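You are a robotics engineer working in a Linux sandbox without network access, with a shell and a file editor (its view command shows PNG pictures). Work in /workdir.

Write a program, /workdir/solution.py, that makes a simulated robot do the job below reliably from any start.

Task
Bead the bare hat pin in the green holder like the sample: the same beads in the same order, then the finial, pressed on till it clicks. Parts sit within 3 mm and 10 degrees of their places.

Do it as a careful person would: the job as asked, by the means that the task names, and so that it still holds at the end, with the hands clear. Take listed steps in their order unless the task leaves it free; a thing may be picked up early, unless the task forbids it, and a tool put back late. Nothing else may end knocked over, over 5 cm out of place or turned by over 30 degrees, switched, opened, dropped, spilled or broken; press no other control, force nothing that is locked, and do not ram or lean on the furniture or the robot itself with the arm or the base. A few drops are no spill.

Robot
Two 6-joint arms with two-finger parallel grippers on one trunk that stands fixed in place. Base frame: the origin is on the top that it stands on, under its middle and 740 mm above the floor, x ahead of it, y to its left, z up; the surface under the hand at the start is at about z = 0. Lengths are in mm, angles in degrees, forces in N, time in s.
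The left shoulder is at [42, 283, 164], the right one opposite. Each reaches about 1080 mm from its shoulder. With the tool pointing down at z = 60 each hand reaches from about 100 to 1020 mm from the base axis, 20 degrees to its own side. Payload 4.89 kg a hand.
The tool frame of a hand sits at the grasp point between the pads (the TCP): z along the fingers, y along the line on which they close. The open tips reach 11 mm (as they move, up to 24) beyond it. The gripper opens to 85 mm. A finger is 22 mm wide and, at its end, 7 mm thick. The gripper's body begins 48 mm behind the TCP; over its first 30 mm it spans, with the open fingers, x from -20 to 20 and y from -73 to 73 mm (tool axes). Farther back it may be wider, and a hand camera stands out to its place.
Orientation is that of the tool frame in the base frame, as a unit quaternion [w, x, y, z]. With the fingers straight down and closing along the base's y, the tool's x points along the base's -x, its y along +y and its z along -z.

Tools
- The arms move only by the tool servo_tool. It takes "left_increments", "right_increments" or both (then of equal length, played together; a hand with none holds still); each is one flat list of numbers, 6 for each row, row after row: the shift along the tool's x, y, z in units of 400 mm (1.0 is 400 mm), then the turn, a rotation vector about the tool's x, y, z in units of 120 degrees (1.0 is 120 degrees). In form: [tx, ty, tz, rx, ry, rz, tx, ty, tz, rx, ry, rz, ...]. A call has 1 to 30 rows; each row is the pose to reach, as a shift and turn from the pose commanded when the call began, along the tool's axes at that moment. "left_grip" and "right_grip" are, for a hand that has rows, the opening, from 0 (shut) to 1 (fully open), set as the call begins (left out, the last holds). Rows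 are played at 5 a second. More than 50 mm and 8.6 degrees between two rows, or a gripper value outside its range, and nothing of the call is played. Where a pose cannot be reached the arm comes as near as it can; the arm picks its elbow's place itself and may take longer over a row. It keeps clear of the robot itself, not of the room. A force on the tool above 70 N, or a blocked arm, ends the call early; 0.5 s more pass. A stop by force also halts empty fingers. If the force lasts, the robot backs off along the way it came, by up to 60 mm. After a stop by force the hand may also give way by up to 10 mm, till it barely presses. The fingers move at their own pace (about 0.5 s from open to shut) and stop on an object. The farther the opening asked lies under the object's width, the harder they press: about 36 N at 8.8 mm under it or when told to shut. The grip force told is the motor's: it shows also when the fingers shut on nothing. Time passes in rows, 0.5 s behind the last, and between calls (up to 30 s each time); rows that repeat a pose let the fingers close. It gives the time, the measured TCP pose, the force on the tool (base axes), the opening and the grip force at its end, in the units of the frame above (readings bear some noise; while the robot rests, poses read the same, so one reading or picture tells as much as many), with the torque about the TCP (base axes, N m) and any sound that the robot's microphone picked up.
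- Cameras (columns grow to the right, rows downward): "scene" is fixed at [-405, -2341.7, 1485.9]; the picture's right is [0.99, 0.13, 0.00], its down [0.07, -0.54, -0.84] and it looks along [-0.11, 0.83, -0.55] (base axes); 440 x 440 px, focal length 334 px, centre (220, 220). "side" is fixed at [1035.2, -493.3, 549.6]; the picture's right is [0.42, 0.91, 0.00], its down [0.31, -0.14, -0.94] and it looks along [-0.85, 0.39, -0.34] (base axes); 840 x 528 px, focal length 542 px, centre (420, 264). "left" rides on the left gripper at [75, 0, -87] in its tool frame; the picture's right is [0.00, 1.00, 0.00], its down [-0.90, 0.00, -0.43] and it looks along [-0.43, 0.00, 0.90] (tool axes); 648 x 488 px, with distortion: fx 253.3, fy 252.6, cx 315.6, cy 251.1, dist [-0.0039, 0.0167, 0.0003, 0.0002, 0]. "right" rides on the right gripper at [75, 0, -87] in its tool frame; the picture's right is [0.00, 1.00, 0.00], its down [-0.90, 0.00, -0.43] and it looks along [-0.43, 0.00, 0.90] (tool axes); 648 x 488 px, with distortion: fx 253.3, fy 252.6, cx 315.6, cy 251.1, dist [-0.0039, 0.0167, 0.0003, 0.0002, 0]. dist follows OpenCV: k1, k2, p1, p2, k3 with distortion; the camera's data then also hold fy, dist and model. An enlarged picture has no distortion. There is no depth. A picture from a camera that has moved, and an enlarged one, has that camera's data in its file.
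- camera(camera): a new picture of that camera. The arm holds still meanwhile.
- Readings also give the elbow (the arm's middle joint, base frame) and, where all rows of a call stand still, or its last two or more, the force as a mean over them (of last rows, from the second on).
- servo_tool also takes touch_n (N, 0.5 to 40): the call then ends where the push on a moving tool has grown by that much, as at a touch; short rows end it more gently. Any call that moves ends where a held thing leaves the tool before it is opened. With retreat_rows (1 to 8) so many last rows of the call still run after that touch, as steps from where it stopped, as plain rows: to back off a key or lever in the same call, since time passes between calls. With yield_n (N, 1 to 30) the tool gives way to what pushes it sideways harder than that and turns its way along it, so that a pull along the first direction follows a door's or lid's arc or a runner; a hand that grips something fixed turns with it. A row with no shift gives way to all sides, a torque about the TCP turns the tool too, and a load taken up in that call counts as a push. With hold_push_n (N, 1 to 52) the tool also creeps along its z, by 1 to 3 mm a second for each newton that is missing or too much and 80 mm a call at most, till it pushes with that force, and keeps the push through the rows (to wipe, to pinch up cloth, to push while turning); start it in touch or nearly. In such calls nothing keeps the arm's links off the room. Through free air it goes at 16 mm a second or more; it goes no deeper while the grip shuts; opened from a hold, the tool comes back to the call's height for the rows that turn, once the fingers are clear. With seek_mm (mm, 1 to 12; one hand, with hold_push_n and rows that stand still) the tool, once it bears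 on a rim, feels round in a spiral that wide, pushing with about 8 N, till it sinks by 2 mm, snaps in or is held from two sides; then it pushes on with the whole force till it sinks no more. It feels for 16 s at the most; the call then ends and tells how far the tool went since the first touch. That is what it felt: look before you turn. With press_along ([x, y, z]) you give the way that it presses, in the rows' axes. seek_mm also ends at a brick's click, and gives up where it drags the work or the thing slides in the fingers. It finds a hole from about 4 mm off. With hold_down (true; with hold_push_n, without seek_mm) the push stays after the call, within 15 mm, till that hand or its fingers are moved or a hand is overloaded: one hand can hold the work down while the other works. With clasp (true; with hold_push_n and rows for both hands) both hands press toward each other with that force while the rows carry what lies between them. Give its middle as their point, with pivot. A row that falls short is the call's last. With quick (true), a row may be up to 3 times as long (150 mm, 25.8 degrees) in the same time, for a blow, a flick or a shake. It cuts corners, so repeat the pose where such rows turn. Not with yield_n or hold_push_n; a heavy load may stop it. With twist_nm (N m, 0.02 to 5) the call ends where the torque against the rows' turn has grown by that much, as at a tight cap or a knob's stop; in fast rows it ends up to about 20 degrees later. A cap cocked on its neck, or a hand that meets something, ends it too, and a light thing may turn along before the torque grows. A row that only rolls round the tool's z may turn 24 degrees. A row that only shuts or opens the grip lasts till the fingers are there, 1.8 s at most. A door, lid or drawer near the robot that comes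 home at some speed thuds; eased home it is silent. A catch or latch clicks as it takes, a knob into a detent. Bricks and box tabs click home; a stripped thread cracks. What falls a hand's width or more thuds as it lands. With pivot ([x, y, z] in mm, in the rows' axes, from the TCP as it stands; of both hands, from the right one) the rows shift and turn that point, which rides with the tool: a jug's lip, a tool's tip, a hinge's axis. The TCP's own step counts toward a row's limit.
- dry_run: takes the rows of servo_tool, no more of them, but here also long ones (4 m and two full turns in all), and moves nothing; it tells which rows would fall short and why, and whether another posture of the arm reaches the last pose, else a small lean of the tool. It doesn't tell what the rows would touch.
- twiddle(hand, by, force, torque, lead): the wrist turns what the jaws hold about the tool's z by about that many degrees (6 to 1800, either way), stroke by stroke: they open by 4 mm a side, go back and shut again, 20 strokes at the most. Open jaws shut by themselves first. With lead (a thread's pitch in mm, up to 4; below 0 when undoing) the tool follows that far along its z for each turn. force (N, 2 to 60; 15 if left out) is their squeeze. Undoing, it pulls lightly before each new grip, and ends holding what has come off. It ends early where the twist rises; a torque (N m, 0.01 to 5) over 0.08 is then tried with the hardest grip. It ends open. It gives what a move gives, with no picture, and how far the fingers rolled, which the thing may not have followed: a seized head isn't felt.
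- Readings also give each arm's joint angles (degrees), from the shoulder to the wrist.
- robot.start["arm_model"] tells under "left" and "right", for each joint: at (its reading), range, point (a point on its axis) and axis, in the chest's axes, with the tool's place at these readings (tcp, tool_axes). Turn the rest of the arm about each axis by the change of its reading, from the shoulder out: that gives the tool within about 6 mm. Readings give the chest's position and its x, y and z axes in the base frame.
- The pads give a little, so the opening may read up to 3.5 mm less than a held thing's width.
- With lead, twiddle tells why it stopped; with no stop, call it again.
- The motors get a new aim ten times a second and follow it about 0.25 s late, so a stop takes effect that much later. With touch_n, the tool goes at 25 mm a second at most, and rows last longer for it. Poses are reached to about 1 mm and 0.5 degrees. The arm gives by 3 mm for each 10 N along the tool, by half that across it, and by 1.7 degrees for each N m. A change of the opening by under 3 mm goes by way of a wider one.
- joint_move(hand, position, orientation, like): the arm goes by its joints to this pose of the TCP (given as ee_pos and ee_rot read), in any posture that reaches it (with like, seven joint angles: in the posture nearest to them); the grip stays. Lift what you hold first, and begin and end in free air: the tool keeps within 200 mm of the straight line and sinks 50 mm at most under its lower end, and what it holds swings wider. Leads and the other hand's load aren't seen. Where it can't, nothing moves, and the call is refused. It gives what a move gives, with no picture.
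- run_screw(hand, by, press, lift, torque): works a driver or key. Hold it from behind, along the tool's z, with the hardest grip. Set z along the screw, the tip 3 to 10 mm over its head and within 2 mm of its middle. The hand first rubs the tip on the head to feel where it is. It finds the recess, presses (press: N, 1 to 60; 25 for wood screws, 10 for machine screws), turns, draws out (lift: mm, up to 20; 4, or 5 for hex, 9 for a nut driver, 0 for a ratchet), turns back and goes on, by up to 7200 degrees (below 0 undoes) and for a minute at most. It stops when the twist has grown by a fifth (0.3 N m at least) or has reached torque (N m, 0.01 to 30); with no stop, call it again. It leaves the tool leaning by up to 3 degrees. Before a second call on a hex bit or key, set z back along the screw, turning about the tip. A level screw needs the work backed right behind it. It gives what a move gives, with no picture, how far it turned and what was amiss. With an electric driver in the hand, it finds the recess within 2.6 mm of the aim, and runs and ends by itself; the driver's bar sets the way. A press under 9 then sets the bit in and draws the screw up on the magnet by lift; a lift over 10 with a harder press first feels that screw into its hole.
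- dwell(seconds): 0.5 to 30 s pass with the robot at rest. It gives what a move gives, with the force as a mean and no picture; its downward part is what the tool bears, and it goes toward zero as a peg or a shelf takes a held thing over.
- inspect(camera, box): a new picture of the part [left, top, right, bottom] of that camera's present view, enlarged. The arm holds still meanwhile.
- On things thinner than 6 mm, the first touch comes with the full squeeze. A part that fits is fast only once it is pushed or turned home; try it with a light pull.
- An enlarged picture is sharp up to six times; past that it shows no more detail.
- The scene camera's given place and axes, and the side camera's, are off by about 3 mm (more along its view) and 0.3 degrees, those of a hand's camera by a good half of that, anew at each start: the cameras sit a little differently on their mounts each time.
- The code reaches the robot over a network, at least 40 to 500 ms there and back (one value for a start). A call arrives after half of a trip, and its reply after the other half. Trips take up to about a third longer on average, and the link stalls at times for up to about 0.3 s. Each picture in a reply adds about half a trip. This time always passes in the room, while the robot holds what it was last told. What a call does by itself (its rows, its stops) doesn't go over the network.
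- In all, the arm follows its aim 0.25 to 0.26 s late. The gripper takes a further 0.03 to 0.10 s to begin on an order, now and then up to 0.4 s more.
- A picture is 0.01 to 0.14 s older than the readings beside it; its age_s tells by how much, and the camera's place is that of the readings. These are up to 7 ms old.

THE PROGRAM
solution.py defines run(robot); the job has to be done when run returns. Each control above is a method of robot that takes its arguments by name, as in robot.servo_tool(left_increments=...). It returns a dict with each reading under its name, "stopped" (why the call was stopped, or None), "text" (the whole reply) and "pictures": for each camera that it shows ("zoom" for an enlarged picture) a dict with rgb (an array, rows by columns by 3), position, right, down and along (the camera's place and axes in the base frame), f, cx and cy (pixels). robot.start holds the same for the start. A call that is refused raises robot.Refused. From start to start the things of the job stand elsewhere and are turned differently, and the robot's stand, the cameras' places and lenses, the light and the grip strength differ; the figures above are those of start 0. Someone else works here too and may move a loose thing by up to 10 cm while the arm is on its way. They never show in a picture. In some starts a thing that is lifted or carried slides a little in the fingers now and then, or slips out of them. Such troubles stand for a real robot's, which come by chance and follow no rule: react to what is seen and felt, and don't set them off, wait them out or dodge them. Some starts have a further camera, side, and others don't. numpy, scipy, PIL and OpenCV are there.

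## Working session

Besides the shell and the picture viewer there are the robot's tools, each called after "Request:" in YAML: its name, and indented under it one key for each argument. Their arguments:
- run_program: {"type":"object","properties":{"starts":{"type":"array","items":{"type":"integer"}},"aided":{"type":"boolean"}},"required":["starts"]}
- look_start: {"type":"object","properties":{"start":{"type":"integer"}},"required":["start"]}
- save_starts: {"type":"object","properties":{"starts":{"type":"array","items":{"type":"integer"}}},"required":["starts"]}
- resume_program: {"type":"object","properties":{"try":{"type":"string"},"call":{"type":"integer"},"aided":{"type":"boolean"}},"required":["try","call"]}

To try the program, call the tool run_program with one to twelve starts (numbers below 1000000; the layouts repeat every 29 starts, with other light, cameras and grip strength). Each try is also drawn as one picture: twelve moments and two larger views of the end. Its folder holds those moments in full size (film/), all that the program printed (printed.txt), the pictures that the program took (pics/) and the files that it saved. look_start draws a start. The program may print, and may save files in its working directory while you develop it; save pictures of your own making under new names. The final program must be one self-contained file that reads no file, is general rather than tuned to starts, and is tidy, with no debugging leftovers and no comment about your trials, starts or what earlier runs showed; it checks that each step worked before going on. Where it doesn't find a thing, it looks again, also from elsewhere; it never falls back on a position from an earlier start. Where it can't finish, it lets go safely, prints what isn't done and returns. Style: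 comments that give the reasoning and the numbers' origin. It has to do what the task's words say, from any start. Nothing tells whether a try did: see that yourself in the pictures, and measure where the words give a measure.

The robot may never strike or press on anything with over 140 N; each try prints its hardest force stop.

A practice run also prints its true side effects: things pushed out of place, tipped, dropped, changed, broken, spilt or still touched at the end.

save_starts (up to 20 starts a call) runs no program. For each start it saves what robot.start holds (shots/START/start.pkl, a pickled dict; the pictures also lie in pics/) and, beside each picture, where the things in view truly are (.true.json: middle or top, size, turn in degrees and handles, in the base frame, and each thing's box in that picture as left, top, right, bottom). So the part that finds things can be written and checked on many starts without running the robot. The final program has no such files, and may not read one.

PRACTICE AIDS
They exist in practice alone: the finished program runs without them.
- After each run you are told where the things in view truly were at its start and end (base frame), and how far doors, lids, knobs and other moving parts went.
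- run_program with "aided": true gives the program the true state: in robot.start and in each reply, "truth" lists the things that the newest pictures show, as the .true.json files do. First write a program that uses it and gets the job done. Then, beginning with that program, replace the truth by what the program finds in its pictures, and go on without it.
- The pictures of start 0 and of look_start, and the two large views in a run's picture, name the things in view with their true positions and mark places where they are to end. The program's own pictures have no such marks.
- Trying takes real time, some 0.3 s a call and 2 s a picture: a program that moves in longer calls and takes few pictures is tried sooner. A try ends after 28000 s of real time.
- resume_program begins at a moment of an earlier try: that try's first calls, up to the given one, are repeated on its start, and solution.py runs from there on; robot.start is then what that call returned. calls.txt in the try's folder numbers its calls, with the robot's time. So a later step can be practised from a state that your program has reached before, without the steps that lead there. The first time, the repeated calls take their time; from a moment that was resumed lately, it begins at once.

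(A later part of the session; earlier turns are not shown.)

```bash
cd /workdir && cat dev/p2_vision.py dev/p3_parts.py
```

```text
# ---------------------------------------------------------------------------------------------
# Shapes, and fitting their edges to pictures
# ---------------------------------------------------------------------------------------------

class Shape:
    """Short pieces of the edges of convex solids, each with the normals of its two faces.
    A piece shows as outline where one face looks at the camera, as a crease where both do."""

    def __init__(self, pieces):
        table = np.array(pieces, float)
        self.point, self.along, self.face_a, self.face_b = (table[:, k:k + 3] for k in (0, 3, 6, 9))
        self.crease, self.rim = table[:, 12] > 0, table[:, 12] > 1

    def seen(self, centre, R, view, creases=True):
        """Indices, pixels, unit normals in the picture and lengths (mm) of the pieces in sight."""
        sight = (view.position - centre) @ R - self.point
        a, b = (sight * self.face_a).sum(1), (sight * self.face_b).sum(1)
        grazing = 0.12 * np.linalg.norm(sight[0])     # faces seen at under 7 degrees show no edge
        k = np.flatnonzero((a * b < 0) | (creases & self.crease & (a > grazing) & (b > grazing)))
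        pixels = view.project(centre + self.point[k] @ R.T)
        along = view.project(centre + (self.point[k] + self.along[k]) @ R.T) - pixels
        return k, pixels, unit(along[:, ::-1] * [1, -1]), np.linalg.norm(along, axis=1) / view.scale(centre)


def solid_edges(rings, step):
    """Edge pieces of the convex solid spanned by rings of corners [ring, corner, xyz]."""
    rings = np.asarray(rings, float)
    ahead = np.roll(rings, -1, 1)
    faces = unit(np.cross(ahead[1:] - rings[:-1], rings[1:] - ahead[:-1]))
    cap = np.broadcast_to(UP, (1,) + rings.shape[1:])
    bands = np.concatenate([-cap, faces, cap])
    pieces = []
    for group in ((rings, ahead, bands[:-1], bands[1:]), (rings[:-1], rings[1:], faces, np.roll(faces, 1, 1))):
        for a, b, face_a, face_b in zip(*(g.reshape(-1, 3) for g in group)):
            n = math.ceil(np.linalg.norm(b - a) / step)
            crease = face_a @ face_b < math.cos(math.radians(25))
            pieces += [[*(a + (b - a) * (k + 0.5) / n), *((b - a) / n), *face_a, *face_b, crease] for k in range(n)]
    return pieces


def turned_edges(profile, sides=24, step=1.5, phase=0.0):
    """A solid of revolution, or a regular prism, from its (radius, height) profile."""
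    corners = heading(phase + np.arange(sides) * 360.0 / sides)
    return solid_edges([r * corners + z * UP for r, z in profile], step)


def box_edges(size, centre, step):
    corners = np.array([(-1, -1, 0), (1, -1, 0), (1, 1, 0), (-1, 1, 0)]) * size / 2 + centre
    return solid_edges([corners - size[2] / 2 * UP, corners + size[2] / 2 * UP], step)


def rim_edges(radius, z):
    """The rim of a hole in the end face at this height."""
    out, face = heading(np.arange(16) * 22.5), np.sign(z) * UP
    return [[*(radius * o + z * UP), *(np.cross(UP, o) * radius * math.pi / 8), *face, *face, 2] for o in out]


def aimed(view, point, radius, scale):
    """The part of a picture about a point, as if taken straight at it with scale pixels per mm."""
    along = unit(point - view.position)
    right = unit(np.cross(view.axes[:, 1], along))
    half = round(radius * scale)
    patch = View(view.position, np.stack([right, np.cross(along, right), along], 1),
                 scale * np.linalg.norm(point - view.position), half, half)
    grid = np.stack(np.meshgrid(*[np.arange(2 * half + 1)] * 2), -1)
    source = view.project(view.position + patch.ray(grid)).astype(np.float32)
    shrink = view.scale(point) / scale
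    rgb = view.rgb.astype(np.float32)
    if shrink > 1.2:
        rgb = cv2.GaussianBlur(rgb, (0, 0), 0.4 * shrink)
    patch.rgb = cv2.remap(rgb, source, None, cv2.INTER_CUBIC, borderMode=cv2.BORDER_REPLICATE).clip(0, 255)
    return patch


def sample_at(image, pixels):
    flat = np.ascontiguousarray(pixels, np.float32).reshape(len(pixels), -1, 2)
    values = cv2.remap(image, flat, None, cv2.INTER_LINEAR, borderMode=cv2.BORDER_REPLICATE)
    return values.reshape(pixels.shape[:-1] + image.shape[2:])


def strength(slope, brightness):
    """0 to 1 for an edge of so many grey levels per pixel: one half at a slope of 2.5 % of the
    brightness. It saturates, so that the finial's faint outline counts beside its highlights."""
    square = (slope / (0.025 * (brightness + 25))) ** 2
    return square / (1 + square)


def edge_maps(rgb, bins=12):
    """Edge strength for each of the directions that an edge's normal may have."""
    image = cv2.GaussianBlur(rgb.astype(np.float32), (0, 0), 0.9)
    gx, gy = (cv2.Sobel(image, cv2.CV_32F, k, 1 - k, scale=1 / 8) for k in (1, 0))
    xx, xy, yy = (cv2.GaussianBlur((a * b).mean(2), (0, 0), 0.8) for a, b in ((gx, gx), (gx, gy), (gy, gy)))
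    brightness = image.mean(2)
    maps = []
    for t in np.arange(bins) * math.pi / bins:
        across = xx * math.cos(t) ** 2 + 2 * xy * math.cos(t) * math.sin(t) + yy * math.sin(t) ** 2
        slope = np.sqrt(np.maximum(across, 0)) - np.sqrt(np.maximum(xx + yy - across, 0))
        maps.append(strength(np.maximum(slope, 0), brightness))
    return np.array(maps, np.float32)


def blurred(maps, pixels):
    """Edge maps that forgive a little in place and in direction."""
    maps = np.array([cv2.GaussianBlur(layer, (0, 0), pixels) for layer in maps])
    return 0.8 * maps + 0.1 * (np.roll(maps, 1, 0) + np.roll(maps, -1, 0))


def normal_bin(normals, bins=12):
    return np.round(np.arctan2(normals[..., 1], normals[..., 0]) * bins / math.pi).astype(int) % bins


def find_edges(view, pixels, normals, reach):
    """Along each normal, the offset (pixels) of the likeliest edge within reach, and its strength."""
    n = math.ceil(2 * reach) + 2
    steps = np.arange(-n - 2, n + 3) / 2
    beside = normals[:, ::-1] * [1, -1]
    line = pixels[:, None] + steps[:, None] * normals[:, None]
    image = view.rgb.astype(np.float32, copy=False)
    profile = sum(sample_at(image, line + s * beside[:, None]) for s in (-1.5, -0.5, 0.5, 1.5)) / 4
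    slope = np.sqrt((ndimage.gaussian_filter1d(profile, 1.4, 1, order=1, mode='nearest') ** 2).mean(2)) * 2
    before, here, after = slope[:, 1:-3], slope[:, 2:-2], slope[:, 3:-1]
    power = strength(here, profile[:, 2:-2].mean(2)) * ((here >= before) & (here > after))
    best = (power * (1 + here / (here.max(1, keepdims=True) + 1e-6))
            * np.exp(-0.5 * (steps[2:-2] / (0.6 * reach)) ** 2)).argmax(1)
    a, b, c, power = (v[np.arange(len(best)), best] for v in (before, here, after, power))
    offset = steps[2:-2][best] + 0.25 * np.clip((a - c) / np.minimum(a - 2 * b + c, -1e-6), -1, 1)
    return offset, power * view.inside(pixels, 3)


def refine(scene, spread, reaches):
    """Move a model onto the edges in the pictures, searching less far (mm) at each round.
    scene(x) lists (shape, centre, R, view); x starts at 0, give or take its spread."""
    spread = np.asarray(spread, float)
    x = np.zeros(len(spread))
    for reach in reaches:
        now = scene(x)
        nudged = [scene(x + d) for d in np.diag(spread * 1e-3)]
        rows, misses, weights = [], [], []
        for i, (shape, centre, R, view) in enumerate(now):
            k, pixels, normals, lengths = shape.seen(centre, R, view)
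            scale = view.scale(centre)
            offset, power = find_edges(view, pixels, normals, max(reach * scale, 1.0))
            moved = [v.project(c + s.point[k] @ M.T) for s, c, M, v in (other[i] for other in nudged)]
            rows.append(((np.array(moved) - pixels) * normals).sum(-1).T * 1e3 / scale)
            misses.append(offset / scale)
            weights.append(power * lengths * np.where(shape.rim[k], 3.0, 1.0))
        J, miss, weight = np.vstack(rows), np.concatenate(misses), np.concatenate(weights)
        step = np.zeros(len(x))
        for width in (1.0, 0.5, 0.35, 0.35):     # stray edges lose their say, round by round
            w = weight / (1 + ((miss - J @ step) / (width * reach)) ** 2) ** 2 / (0.3 + reach) ** 2
            step = np.linalg.solve((J.T * w) @ J + np.eye(len(x)), (J.T * w) @ miss - x / spread)
        x = x + step * spread
    return x


def edge_support(shape, centre, R, view, reach):
    """For each piece in sight: its index, its length and how well an edge bears it out (0 to 1)."""
    k, pixels, normals, lengths = shape.seen(centre, R, view)
    reach = max(reach * view.scale(centre), 1.0)
    offset, power = find_edges(view, pixels, normals, reach)
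    return k, lengths, power * np.exp(-0.5 * (offset / reach) ** 2)


def shift_search(radius, guess, views, span, scale, weigh):
    """What it takes to try a thing of this radius at all places within span of a guess: the places' offsets and,
    for each view, a patch at scale pixels per mm, its weighed edge maps so arranged that
    [bin, row, column] gives all shifts about a pixel, and the shift that each place makes."""
    steps = np.arange(-span, span + 0.1, 1.7 / scale)
    offsets = np.stack(np.meshgrid(steps, steps, steps), -1).reshape(-1, 3)
    offsets = offsets[np.linalg.norm(offsets, axis=1) <= span]
    half, windows = math.ceil(scale * span) + 1, []
    for view in views:
        patch = aimed(view, guess, radius + span + 3, scale)
        maps = weigh(blurred(edge_maps(patch.rgb), 0.8))
        shifts = np.lib.stride_tricks.sliding_window_view(np.pad(maps, ((0, 0), (half, half), (half, half)), 'edge'),
                                                          (2 * half + 1,) * 2, (1, 2))
        column, row = np.round(patch.project(guess + offsets) - patch.middle + half).astype(int).T
        windows.append((patch, shifts, row, column))
    return offsets, windows


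def shift_sums(shifts, pixels, normals, weights):
    """The weighted sum of the edge maps under a model's pieces, for each shift of the model."""
    column, row = np.round(pixels).astype(int).T
    return np.einsum('i,ijk', weights.astype(np.float32), shifts[normal_bin(normals), row, column])


# ---------------------------------------------------------------------------------------------
# The parts, and their poses in pictures
# ---------------------------------------------------------------------------------------------

def tinted(rgb, hues, saturations, values=(0.08, 1)):
    """1 where a pixel's hue (degrees), saturation and value lie within these ranges, else 0."""
    flat = np.asarray(rgb, np.float32).reshape(1, -1, 3) / 255
    h, s, v = np.moveaxis(cv2.cvtColor(flat, cv2.COLOR_RGB2HSV).reshape(np.shape(rgb)), -1, 0)
    return (((h - hues[0]) % 360 <= hues[1] - hues[0]) & (s >= saturations[0]) & (s <= saturations[1])
            & (v >= values[0]) & (v <= values[1])).astype(np.float32)


class Kind:
    """A kind of part: its colour and its (radius, height) profile, with the hole along z.
    On a part with flats, x is the normal of one of them."""

    def __init__(self, name, colour, profile, flats=0):
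        self.name, self.colour, self.flats = name, colour, flats
        self.bead = profile[0][1] == 0           # a bead's ends are alike: only its upper half is given
        if self.bead:
            profile = [(r, -z) for r, z in profile[:0:-1]] + profile[1 if flats else 0:]
        self.profile = np.array(profile, float)
        r, z = self.profile.T
        sides = flats or 24
        self.height, self.radius = np.ptp(z), np.hypot(r, z).max()
        self.width = 2 * r.max() * (math.cos(math.pi / flats) if flats else 1)
        self.waist = 0.0 if self.bead else z[r.argmax()]
        self.corners = np.vstack([a * heading((np.arange(sides) + 0.5) * 360 / sides) + b * UP for a, b in profile])
        self.planes = np.unique(ConvexHull(self.corners).equations.round(3), axis=0)
        rims = rim_edges(2.2, z[0]) + rim_edges(2.2, z[-1]) if self.bead else rim_edges(1.8, z[0])
        self.shape = Shape(turned_edges(profile, sides, 1.5 if flats else 2.5, 180 / sides) + rims)
        self.rough_attitudes = self.attitudes(45.0)

    def attitudes(self, step):
        """The ways that it can lie, about step degrees apart, upright first."""
        axes = [UP] + [heading(azimuth, tilt) for tilt in np.arange(step, 91 if self.bead else 121, step)
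                       for azimuth in np.arange(0, 359, step / math.sin(math.radians(tilt)))]
        spins = np.arange(0, 360 / self.flats, min(step, 180 / self.flats)) if self.flats else np.zeros(1)
        return np.concatenate([upright_to(axis) @ turn(UP, spins) for axis in axes])


# Profiles were fitted to close pictures of the parts. The colour ranges leave about 8 degrees of
# hue for a camera's cast; the bench's wood has the hue of gold and orange, but is paler. The
# finial is a mirror and takes on the colour of whatever it stands on.
ANY_HUE = (0, 360)
WHEEL = [(9.0, 0), (9.0, 3.55), (7.3, 5)]
BARREL = [(8.45, 0), (8.2, 3.5), (7.35, 7), (5.85, 10)]
ROUND = [(10.05, 0), (9.7, 2.8), (8.65, 5.3), (6.85, 7.4), (4.85, 9)]
CUBE = [(11.3, 0), (11.3, 6.9), (10.0, 8)]
FACETED = [(11.0, 0), (11.0, 4), (6.75, 7)]
BEADS = [Kind('gold wheel bead', ((22, 56), (0.66, 1)), WHEEL, 12),
         Kind('teal barrel bead', ((160, 195), (0.52, 1)), BARREL),
         Kind('white round bead', (ANY_HUE, (0, 0.3), (0.3, 1)), ROUND),
         Kind('pink cube bead', ((308, 348), (0.35, 0.9)), CUBE, 4),
         Kind('purple faceted bead', ((250, 292), (0.45, 1)), FACETED, 6),
         Kind('red round bead', ((349, 368), (0.68, 1)), ROUND),
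         Kind('orange barrel bead', ((15, 42), (0.68, 1), (0.45, 1)), BARREL),
         Kind('blue cube bead', ((208, 236), (0.55, 1)), CUBE, 4)]
FINIAL = Kind('finial', (ANY_HUE, (0, 0.72), (0, 1)),
              [(6, -13), (8.3, -10.2), (8.5, -5), (8.0, 0), (5.9, 5), (3.35, 9.5), (1.1, 13)])


class Part:
    """A part at a pose. Till it has been measured from close by, it counts as a ball."""

    def __init__(self, kind, centre, R, measured=False):
        self.kind, self.centre, self.R, self.measured = kind, centre, R, measured
        self.low, self.high = centre - kind.radius - 1, centre + kind.radius + 1

    def distance(self, points):
        ball = np.linalg.norm(points - self.centre, axis=-1) - self.kind.radius
        if not self.measured:
            return ball - 1
        planes = self.kind.planes
        return np.maximum(ball, ((points - self.centre) @ self.R @ planes[:, :3].T + planes[:, 3]).max(-1))

    def edge_shares(self, view, reach):
        """How much of its edges the picture bears out (0 to 1), how much of its hole's rim (0 if
        that is hidden or seen edge on), and the length of edge (mm) that speaks for the pose."""
        k, lengths, support = edge_support(self.kind.shape, self.centre, self.R, view, reach)
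        rim = self.kind.shape.rim[k]
        return (lengths @ support / lengths.sum(), support[rim].mean() if lengths[rim].sum() > 10 else 0.0,
                (lengths * (1 + rim)) @ (support - 0.25))

    def colour_share(self, view):
        """How much of its middle has the colour of its kind."""
        return colour_share(self.kind, view, self.centre, 5.0)


def colour_share(kind, view, point, radius):
    across = upright_to(unit(view.position - point))
    spots = np.vstack([radius * r * heading(np.arange(0, 360, 20)) for r in (0.4, 0.7, 1.0)]) @ across.T
    return tinted(sample_at(view.rgb, view.project(point + spots)), *kind.colour).mean()


def try_poses(kind, guess, attitudes, views, span):
    """Each attitude at its best place within span of the guess, best first. Each piece of edge
    pays 0.25 to begin with, so that a pose gains nothing by merely having more edges."""
    offsets, windows = shift_search(kind.radius, guess, views, span, 2.5, lambda maps: maps - 0.25)
    tried = []
    for R in attitudes:
        scores = -0.05 * np.linalg.norm(offsets, axis=1)     # of equals, the nearest
        for patch, shifts, row, column in windows:
            k, pixels, normals, lengths = kind.shape.seen(guess, R, patch)
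            scores = scores + shift_sums(shifts, pixels, normals, lengths * (1 + kind.shape.rim[k]))[row, column]
        scores[guess[2] + offsets[:, 2] + (kind.corners @ R[2]).min() < -2.5] = -999     # sunk in the table
        tried.append((scores.max(), Part(kind, guess + offsets[scores.argmax()], R)))
    return [part for _, part in sorted(tried, key=lambda t: -t[0])]


def locate(kind, guess, views, span=8.0):
    """The part within span of the guess that fits close pictures from several sides best, with
    its shares of edges, rim and colour. The best upright pose and the best others are refined."""
    tried = try_poses(kind, guess, kind.attitudes(15.0), views, span)
    starts = [next(part for part in tried if part.R[2, 2] > 0.999)]
    for part in tried:
        if len(starts) < 5 and all(angle(part.R[:, 2], other.R[:, 2]) > 20 for other in starts):
            starts.append(part)
    patches, fits = [aimed(view, guess, kind.radius + span + 4, 6.0) for view in views], []
    for start in starts:
        def seen_by(x):     # from one posture to the next, the camera's told place is good to 0.3 mm
            return [patch.remounted(np.r_[shift, 0]) for patch, shift in zip(patches, x[6:].reshape(-1, 2))]

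        x = refine(lambda x: [(kind.shape, *moved_pose(start.centre, start.R, x), patch) for patch in seen_by(x)],
                   [2, 2, 2, 10, 10, 10] + [0.3, 0.3] * len(views), (1.3, 1.0, 0.7, 0.5, 0.35))
        part = Part(kind, *moved_pose(start.centre, start.R, x), measured=True)
        edges, rims, lengths = np.transpose([part.edge_shares(patch, 0.3) for patch in seen_by(x)])
        fits.append((lengths.sum(), part, edges.mean(), rims.max()))
    _, part, edges, rim = max(fits, key=lambda fit: fit[0])
    return part, edges, rim, np.mean([part.colour_share(patch) for patch in patches])


def in_fingers(expected, closing, view):
    """The held part as one picture shows it, and its share of edges. It can have slid between
    the pads and rolled about the line on which they close; its size tells how far off it is."""
    kind = expected.kind
    spins = np.arange(0, 30, 10.0) if kind.flats > 6 else np.zeros(1)      # the pads square up bigger flats
    attitudes = np.concatenate([turn(closing, roll) @ expected.R @ turn(UP, spins)
                                for roll in (0, -10, 10, -20, 20, -30, 30, -45, 45, -60, 60)])
    patch, fits = aimed(view, expected.centre, kind.radius + 13, 10.0), []
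    axes = np.stack([np.cross(closing, expected.R[:, 2]), closing, expected.R[:, 2]], 1)
    for start in [expected] + try_poses(kind, expected.centre, attitudes, [view], 9.0)[:2]:
        def pose(x):
            return moved_pose(start.centre, start.R, np.r_[axes @ x[:3], axes @ x[3:]])

        x = refine(lambda x: [(kind.shape, *pose(x), patch)], (DEPTH_SPREAD, 1, DEPTH_SPREAD, 2, 10, 8), (1.3, 1.0, 0.7, 0.5, 0.3, 0.2))
        part = Part(kind, *pose(x), measured=True)
        edges, _, length = part.edge_shares(patch, 0.2)
        fits.append((length, part, edges))
    return max(fits, key=lambda fit: fit[0])[1:]

DEPTH_SPREAD = 3.0

def bead_on_pin(view, base):
    """The kind of bead that rests on this point of an upright pin, or None."""
    toward, scores = unit((view.position - base) * [1, 1, 0]), []
    for kind in BEADS:
        centre = base + kind.height / 2 * UP
        flank = [centre + 0.47 * kind.width * toward + z * kind.height * UP for z in (-0.15, 0.15)]
        colour = np.mean([colour_share(kind, view, point, 2.5) for point in flank])
        edges = 0.0
        if colour > 0.3 and base[2] + kind.height < FINIAL_SEAT + 2:
            spins = turn(UP, np.arange(0, 360 / (kind.flats or 360), 7.5))
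            edges = try_poses(kind, centre, spins, [view], 2.5)[0].edge_shares(view, 0.6)[0]
        scores.append(colour * edges)
    note('   on pin', base[2], np.round(scores, 2))  #DBG
    return BEADS[np.argmax(scores)] if max(scores) > 0.2 else None


# Heights on a pin in its stand, measured in pictures: the stopper's top, on which the beads
# rest, the tip, and the lower end of a finial that has snapped on.
STOPPER, TIP, FINIAL_SEAT = 89.5, 187.0, 179.0
# The last 7 mm of the 3 mm pin. Its cone ends in a flat 1.2 mm wide.
PIN_END = Shape([piece for piece in turned_edges([(1.48, -7), (1.48, -2.3), (0.6, 0)], 16, 0.8) if piece[2] > -6.99])


def find_tip(view, guess, span):
    """Where a picture shows the pin's tip (at the guess's distance), and its share of edges."""
    offsets, ((patch, shifts, row, column),) = shift_search(6.0, guess, [view], span, 6.0, np.sqrt)
    _, pixels, normals, lengths = PIN_END.seen(guess, np.eye(3), patch)
    # The shaft's sides fit anywhere along it. The flat end catches the light, and so settles that.
    grey = np.log(patch.rgb.mean(2) + 20)
    glint = cv2.GaussianBlur(grey, (0, 0), 2.2) - cv2.GaussianBlur(grey, (0, 0), 6.0)
    scores = (shift_sums(shifts, pixels, normals, lengths / lengths.sum())[row, column]
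              + np.clip(sample_at(glint, patch.project(guess + offsets)), -0.15, 0.15))
    start = view.position + unit(guess + offsets[scores.argmax()] - view.position) * np.linalg.norm(guess - view.position)
    patch = aimed(view, start, 10, 10.0)
    x = refine(lambda x: [(PIN_END, start + patch.axes[:, :2] @ x, np.eye(3), patch)], (1, 1), (0.4, 0.3, 0.2))
    tip = start + patch.axes[:, :2] @ x
    _, lengths, support = edge_support(PIN_END, tip, np.eye(3), patch, 0.25)
    return tip, lengths @ support / lengths.sum()
```

```bash
cd /workdir && cat dev/p4_room.py dev/p5_grasp.py
```

```text
# ---------------------------------------------------------------------------------------------
# The bench: what stands on it, and finding that in pictures from above
# ---------------------------------------------------------------------------------------------

# The workplace is the bench between and ahead of the arms. What lies beyond it is not looked at
# and is kept clear of: trays beside the arms, tall displays farther out and ahead.
WORKPLACE = Box((290, -15, 0), 0, (720, 900, 100))
BEYOND = ([Box((150, y, 22), 0, (700, 800, 45)) for y in (-868, 868)]
          + [Box((700, y, 165), 0, (700, 800, 330)) for y in (-900, 900)] + [Box((1040, 0, 165), 0, (600, 1200, 330))])
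PITCH = 2.0
GRID = np.stack(np.meshgrid(np.arange(-80, 700, PITCH), np.arange(-500, 460, PITCH), [0.0], indexing='ij'), -1)[:, :, 0]

# Size and colour of the holder's green plate, a grey bead board and the sample's wooden foot.
PLATE = ((90, 60, 8), ((110, 200), (0.15, 0.7)))
BOARD = ((170, 120, 10), (ANY_HUE, (0, 0.25), (0.25, 1)))
FOOT = ((110, 60, 40), ((28, 52), (0.25, 0.72), (0.4, 1)))


def fit_slab(slab, views):
    """A box on the table, moved and turned onto its edges in the pictures."""
    shape = Shape(box_edges(2 * slab.half, np.zeros(3), 4.0))
    near = [view for view in views if view.inside(view.project(slab.centre), -30)]
    x = refine(lambda x: [(shape, slab.centre + [x[0], x[1], 0], turn(UP, slab.yaw + x[2]), view) for view in near],
               (4, 4, 3), (6, 4, 3, 2)) if near else np.zeros(3)
    return Box(slab.centre + [x[0], x[1], 0], slab.yaw + x[2], 2 * slab.half)


def find_slabs(views, size, colour):
    """The boxes of this size and colour that stand on the table, the surest first. Laid on the
    plane of their tops, all pictures agree about their rims."""
    edges, inside, seen = 0, 0, 0.2
    for view in views:
        pixels = view.project(GRID + size[2] * UP)
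        flat = sample_at(cv2.GaussianBlur(view.rgb, (0, 0), 1), pixels)
        here = view.inside(pixels, 4).astype(np.float32)
        edges, inside, seen = edges + edge_maps(flat) ** 2 * here, inside + tinted(flat, *colour) * here, seen + here
    edges, inside = blurred(edges / seen, 1.0), inside / seen
    reach = math.ceil(math.hypot(*size[:2]) / 2 / PITCH) + 1
    about = PITCH * np.stack(np.mgrid[-reach:reach + 1, -reach:reach + 1], -1)
    yaws, scores = np.arange(0.0, 180, 4), []
    for yaw in yaws:
        axes = turn(UP, yaw)[:2, :2]
        beyond = np.abs(about @ axes) - np.divide(size[:2], 2)
        layers = [(edges[normal_bin(axes[::-1, k])], (np.abs(beyond[..., k]) <= PITCH / 2) & (beyond[..., 1 - k] < 0))
                  for k in (0, 1)] + [(inside, beyond.max(-1) < 0)]
        ends, sides, filled = (np.maximum(cv2.filter2D(layer, -1, (mask / mask.sum()).astype(np.float32)), 0)
                               for layer, mask in layers)
        scores.append(np.sqrt(ends * sides) * filled)
    best, best_yaw, found = np.max(scores, 0), yaws[np.argmax(scores, 0)], []
    while best.max() > 0.18:        # a real one scores 0.3 to 0.75, wood grain and stains up to 0.12
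        k = np.unravel_index(best.argmax(), best.shape)
        found.append(fit_slab(Box(GRID[k] + size[2] / 2 * UP, best_yaw[k], size), views))
        note('   slab', size, found[-1].centre, round(found[-1].yaw), round(best[k], 2))  #DBG
        best[found[-1].distance(GRID) < size[1] / 2 - 10] = 0
    return found


def facing(foot, views):
    """The sample's foot, turned so that its y points back to the card."""
    card = Shape(box_edges(np.array([80, 1, 190]), np.array([0, 26, 115]), 4.0))

    def support(box):
        seen = [edge_support(card, box.centre, box.R, view, 2.0) for view in views]
        return sum(lengths @ share for _, lengths, share in seen)

    return max((Box(foot.centre, foot.yaw + half, 2 * foot.half) for half in (0, 180)), key=support)


class Room:
    """What is known of the bench."""

    def __init__(self, arms):
        self.bases = [arm.foot for arm in arms]
        self.plate = self.foot = self.tip = None
        self.boards, self.parts, self.stack = [], [], []

    def on_pin(self, z):
        return np.r_[self.tip[:2], z + self.tip[2] - TIP]

    def stack_top(self):
        return STOPPER + sum(kind.height for kind in self.stack)

    def pin(self):
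        """The holder's post, and the pin with what is on it."""
        tops = STOPPER + np.cumsum([kind.height for kind in self.stack])
        return ([Drum(self.tip, 10, 81), Drum(self.tip, 7, STOPPER), Drum(self.tip, 1.5, self.tip[2])]
                + [Drum(self.tip, kind.profile[:, 0].max(), self.on_pin(z)[2] + (0 if kind.bead else 2))
                   for kind, z in zip(self.stack, tops)])

    def sample(self):
        """Its foot, its pin, and its card: 80 wide, 230 high and 26 behind the pin."""
        foot = self.foot
        return [foot, Drum(foot.centre, 12, 206), Box(foot.centre + foot.R @ [0, 26, 95], foot.yaw, (82, 6, 232))]

    def tall(self):
        return MAST + self.bases + self.pin() + self.sample()

    def bolts(self, height=15):
        return [Drum(self.plate.centre + self.plate.R @ [x, 0, 0], 7.5, height) for x in (-32, 32)]

    def solids(self, without=None):
        if self.tip is None:        # nothing on the workplace is higher than the sample's card
            return MAST + BEYOND + [Box((450, 0, 120), 0, (560, 440, 240)), Box((550, 0, 120), 0, (460, 1000, 240))]
        solids = MAST + BEYOND + self.pin() + self.sample() + [self.plate] + self.bolts()
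        for board in self.boards:   # five pegs stand on it; allow for them either way round
            pegs = itertools.product((-56, -28, 0, 28, 56), (-30, 30), [0])
            solids += [board] + [Drum(board.centre + board.R @ peg, 2, 17) for peg in pegs]
        return solids + [part for part in self.parts if part is not without]

    def ground(self, point):
        """The height of what a part at this place rests on."""
        return max([0.0] + [slab.high[2] for slab in [self.plate] + self.boards
                            if slab.distance(np.r_[point[:2], 1]) < 0])

    def put(self, part):
        """Note a part, in place of what was taken to be there."""
        self.parts = [other for other in self.parts if np.linalg.norm(other.centre - part.centre) > 11] + [part]


def ring_fit(kind, guess, views):
    """The part near the guess whose outline is most nearly closed in pictures from afar, and how
    closed: the geometric mean of its edges, by which a board's sharp corner loses to a faint ring."""
    offsets, windows = shift_search(kind.radius, guess, views, 8.0, 1.5, lambda maps: np.log(maps + 0.02))
    best = (-np.inf, None)
    for R in kind.rough_attitudes:
        scores = 0
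        for patch, shifts, row, column in windows:
            _, pixels, normals, lengths = kind.shape.seen(guess, R, patch, creases=False)
            scores = scores + shift_sums(shifts, pixels, normals, lengths / lengths.sum())[row, column] / len(views)
        scores[guess[2] + offsets[:, 2] + (kind.corners @ R[2]).min() < -2.5] = -99     # sunk in the table
        if scores.max() > best[0]:
            best = (scores.max(), Part(kind, guess + offsets[scores.argmax()], R))
    return math.exp(best[0]), best[1]


def spot(kind, views, room, taken):
    """Likely places of such parts in pictures from afar, as (score, part), best first."""
    guesses = []
    for view in views:
        if view.blobs is None:      # where edges of all directions gather, unlike along grain or a rim
            view.blobs = np.exp(np.log(blurred(edge_maps(view.rgb), 6.0) + 0.01).mean(0))
        chance = view.blobs * cv2.GaussianBlur(tinted(view.rgb, *kind.colour), (0, 0), 4) ** 2
        for row, column in np.argwhere((chance == cv2.dilate(chance, np.ones((13, 13)))) & (chance > 0.015)):
            point = view.at_height((column, row), 19.0)       # the ray meets a part on a board first
            point = point if room.ground(point) else view.at_height((column, row), 9.0)
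            if WORKPLACE.distance(point) < 0:
                guesses.append((chance[row, column], point, view))
    tall = room.tall()
    taken = tall + room.bolts(40) + taken
    found, tried = [], []
    for _, point, view in sorted(guesses, key=lambda guess: -guess[0]):
        if len(tried) == (80 if kind is FINIAL else 20):
            break
        if any(np.linalg.norm(point - other) < 7 for other in tried) or clearance(point[None, None], 0, taken)[0] < 2:
            continue
        free = in_sight([v.position for v in views], point, tall)
        near = [v for v, ok in zip(views, free) if ok and (v is view or v.inside(v.project(point), 16))]
        if view in near:
            tried.append(point)
            score, part = ring_fit(kind, point, near[:4])
            if clearance(part.centre[None, None], 0, taken)[0] > 3:
                found.append((score * np.mean([part.colour_share(v) for v in near]), part))
    found.sort(key=lambda f: -f[0])
    return [f for k, f in enumerate(found) if all(np.linalg.norm(f[1].centre - g[1].centre) > 12 for g in found[:k])]


# ---------------------------------------------------------------------------------------------
# Choosing how to hold a part, and how to bring it over the pin
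# ---------------------------------------------------------------------------------------------

APPROACH = 45.0     # the hand comes in straight over this much, along its fingers
LIFT = 8.0          # and first lifts a part by this much: a peg is 6 mm long

Grasp = collections.namedtuple('Grasp', 'cost p R opening width')


def grasp_options(part, to_thread):
    """Poses of the hand about a part, as arrays in the order of Grasp's fields. To be threaded,
    it must be held across its hole."""
    kind, axis = part.kind, part.R[:, 2]
    if kind.flats or axis[2] > 0.99:
        first = part.R[:, 0]
    else:
        first = unit(np.cross(UP, axis))
    count = kind.flats or 24
    sides = [(y, kind.width) for y in turn(axis, np.arange(count) * 360.0 / count) @ first]
    if kind.bead and not to_thread:
        sides += [(axis, kind.height), (-axis, kind.height)]
    sides = [(y, width) for y, width in sides if abs(y[2]) < 0.65]
    if not sides:
        return None
    # The pads are 22 wide. A leaning hand, or one beside something, grips near their corner.
    k, lean, off_middle, depth, spare = (grid.ravel() for grid in np.meshgrid(
        range(len(sides)), (0.0, -15, 15, -30, 30, -42, 42, -52, 52, -62, 62), (0.0, -3, 3, -5.5, 5.5, -7.5, 7.5),
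        (2.8, 3.7, 4.7, 5.7, 6.7, 7.7), (10.0, 4.0)))
    y, width = np.array([y for y, _ in sides])[k], np.array([width for _, width in sides])[k]
    R = Rotation.from_rotvec(np.radians(lean)[:, None] * y)
    z = R.apply(unit(y[:, 2:] * y - UP))
    R = np.stack([np.cross(y, z), y, z], -1)
    reach = np.array([fingertip(w) for _, w in sides])[k] - depth
    p = part.centre + kind.waist * axis - off_middle[:, None] * R[..., 0] - reach[:, None] * z
    inset = np.minimum(depth, 11 - np.abs(off_middle))
    cost = (0.12 * np.maximum(7 - inset, 0) ** 1.5 + 0.02 * np.abs(off_middle) + 0.008 * np.abs(lean)
            + 2 * np.abs(y[:, 2]) + 0.7 * (spare < 5))
    if to_thread:
        # Over the pin, the hand leans by the angle between the hole and its fingers. The camera
        # should then be on top, where it looks along the hole rather than across it.
        over = np.degrees(np.arctan2(R[..., 0] @ axis, -z @ axis))
        over = (over + 60) % 180 - 60 if kind.bead else over
        cost = np.where((over > -46) & (over < 96), cost + 0.005 * np.abs(over - 10) + 0.02 * np.maximum(-over, 0), np.inf)
    return cost, p, R, width + spare, width


def plan_grasps(arm, part, solids, to_thread):
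    """Grasps in which the arm touches nothing else on its way in and out, best first."""
    options = grasp_options(part, to_thread)
    if options is None:
        return
    cost, p, R, opening, width = options
    floor = max(part.centre[2] + (part.kind.corners @ part.R[2]).min(), 0.0)
    close = [solid for solid in solids if solid.distance(part.centre) < 70]
    beside = [solid for solid in close if solid.high[2] > floor + 2]
    # The fingertips alone rule out most. They keep 1 mm from all things, and more where they can.
    for wide, shut in set(zip(opening, width)):
        balls = np.vstack([hand_balls(w)[hand_balls(w)[:, 2] > 8] for w in (wide, shut)])
        k = np.flatnonzero((opening == wide) & (width == shut) & np.isfinite(cost))
        low = (p[k, 2:] + R[k, 2] @ balls[:, :3].T - balls[:, 3]).min(1) < floor + 1.0
        cost[k[low]], k = np.inf, k[~low]
        centres = p[k, None] + balls[:, :3] @ R[k].transpose(0, 2, 1)
        gap = clearance(centres, balls[:, 3], beside, 6.0)
        cost[k] = np.where(gap < 1.0, np.inf, cost[k] + 0.03 * (6 - gap) ** 2)
    q = arm.chain.inverse(p, R)
    cost += 0.002 * np.nan_to_num(np.abs(q - arm.q).max(1), nan=np.inf, posinf=np.inf)
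    order = np.argsort(cost)[:np.isfinite(cost).sum()]
    # Per heading of the hand a few will do, as the rest of the arm cares little for the others.
    tries = collections.Counter()
    way = [(0, 0), (5, 0), (12, 0), (25, 0), (APPROACH, 0), (0, LIFT), (20, LIFT), (APPROACH, LIFT)]
    for k in order:
        tries[R[k].tobytes()] += 1
        if tries[R[k].tobytes()] > 4:
            continue
        places = [p[k] - back * R[k][:, 2] + up * UP for back, up in way]
        if arm.pose_gaps(places, R[k], opening[k], solids).min() > 0.7:
            yield Grasp(cost[k], p[k], R[k], opening[k], width[k])


def upended(centre, R, kind, pose):
    """A part's middle and the hole's upper end, in the frame of the tool at a pose."""
    p, tool = pose
    axis = tool.T @ R[:, 2]
    return tool.T @ (centre - p), -axis if kind.bead and axis @ [0.5, 0, -0.87] < 0 else axis


def plan_threading(arm, room, kind, middle, axis, solids, yaws=np.arange(-180.0, 180, 15)):
    """For a part held so (in the tool frame): orientations of the tool that set its hole upright
    over the pin, best first, each with the lowest height to which it can bring the part's middle."""
    level = upright_to(TOOL_DOWN @ axis).T @ TOOL_DOWN
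    seat = (room.stack_top() + 1.0 if kind.bead else FINIAL_SEAT - 0.5) + kind.height / 2
    heights = np.r_[np.arange(TIP + kind.height / 2 + 24, seat, -4.0), seat]
    plans = []
    for R in turn(UP, yaws) @ level:
        places = [room.on_pin(z) - R @ middle for z in heights]
        gaps = arm.pose_gaps(places, R, kind.width + 10, solids)
        reached = np.cumprod(gaps > 1.5).astype(bool)
        lowest = heights[reached][-1] if reached.any() else np.inf
        # A bead that is 10 mm down the pin slides the rest of the way by itself.
        if lowest <= (max(seat, TIP - 10 + kind.height / 2) if kind.bead else seat):
            q = arm.chain.inverse(places[0], R)[0]
            room_above = arm.pose_gaps(places[0] + 20 * UP, R, kind.width + 10, solids)[0]
            plans.append((0.03 * (lowest - seat) + 0.1 * max(25 - room_above, 0) + 0.004 * np.abs(q - arm.q).max()
                          + 0.01 * max(abs(q[5]) - 130, 0), R, lowest))
    return [plan[1:] for plan in sorted(plans, key=lambda plan: plan[0])]


def standoff(arm, room, kind, middle, R, solids):
    """The nearest place of the tool over the pin from which the camera sees its tip beside the
    held part, between or ahead of the fingers."""
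    ahead = unit(np.cross(R[:, 1], UP))
    steps = sorted(itertools.product((7, 14, 21, 28, 35), (0, -8, 8, -16, 16, -24, 24)), key=lambda s: s[0] + abs(s[1]))
    for up, aside in steps:
        centre = room.tip + (kind.height / 2 + up) * UP + aside * ahead
        p = centre - R @ middle
        eye = arm.camera_at(p, R).position
        hidden = np.linalg.norm(np.cross(centre - eye, unit(room.tip - eye))) < kind.radius + 3
        if not hidden and arm.pose_gaps(p, R, kind.width, solids)[0] > 5:
            return p
    return None
```

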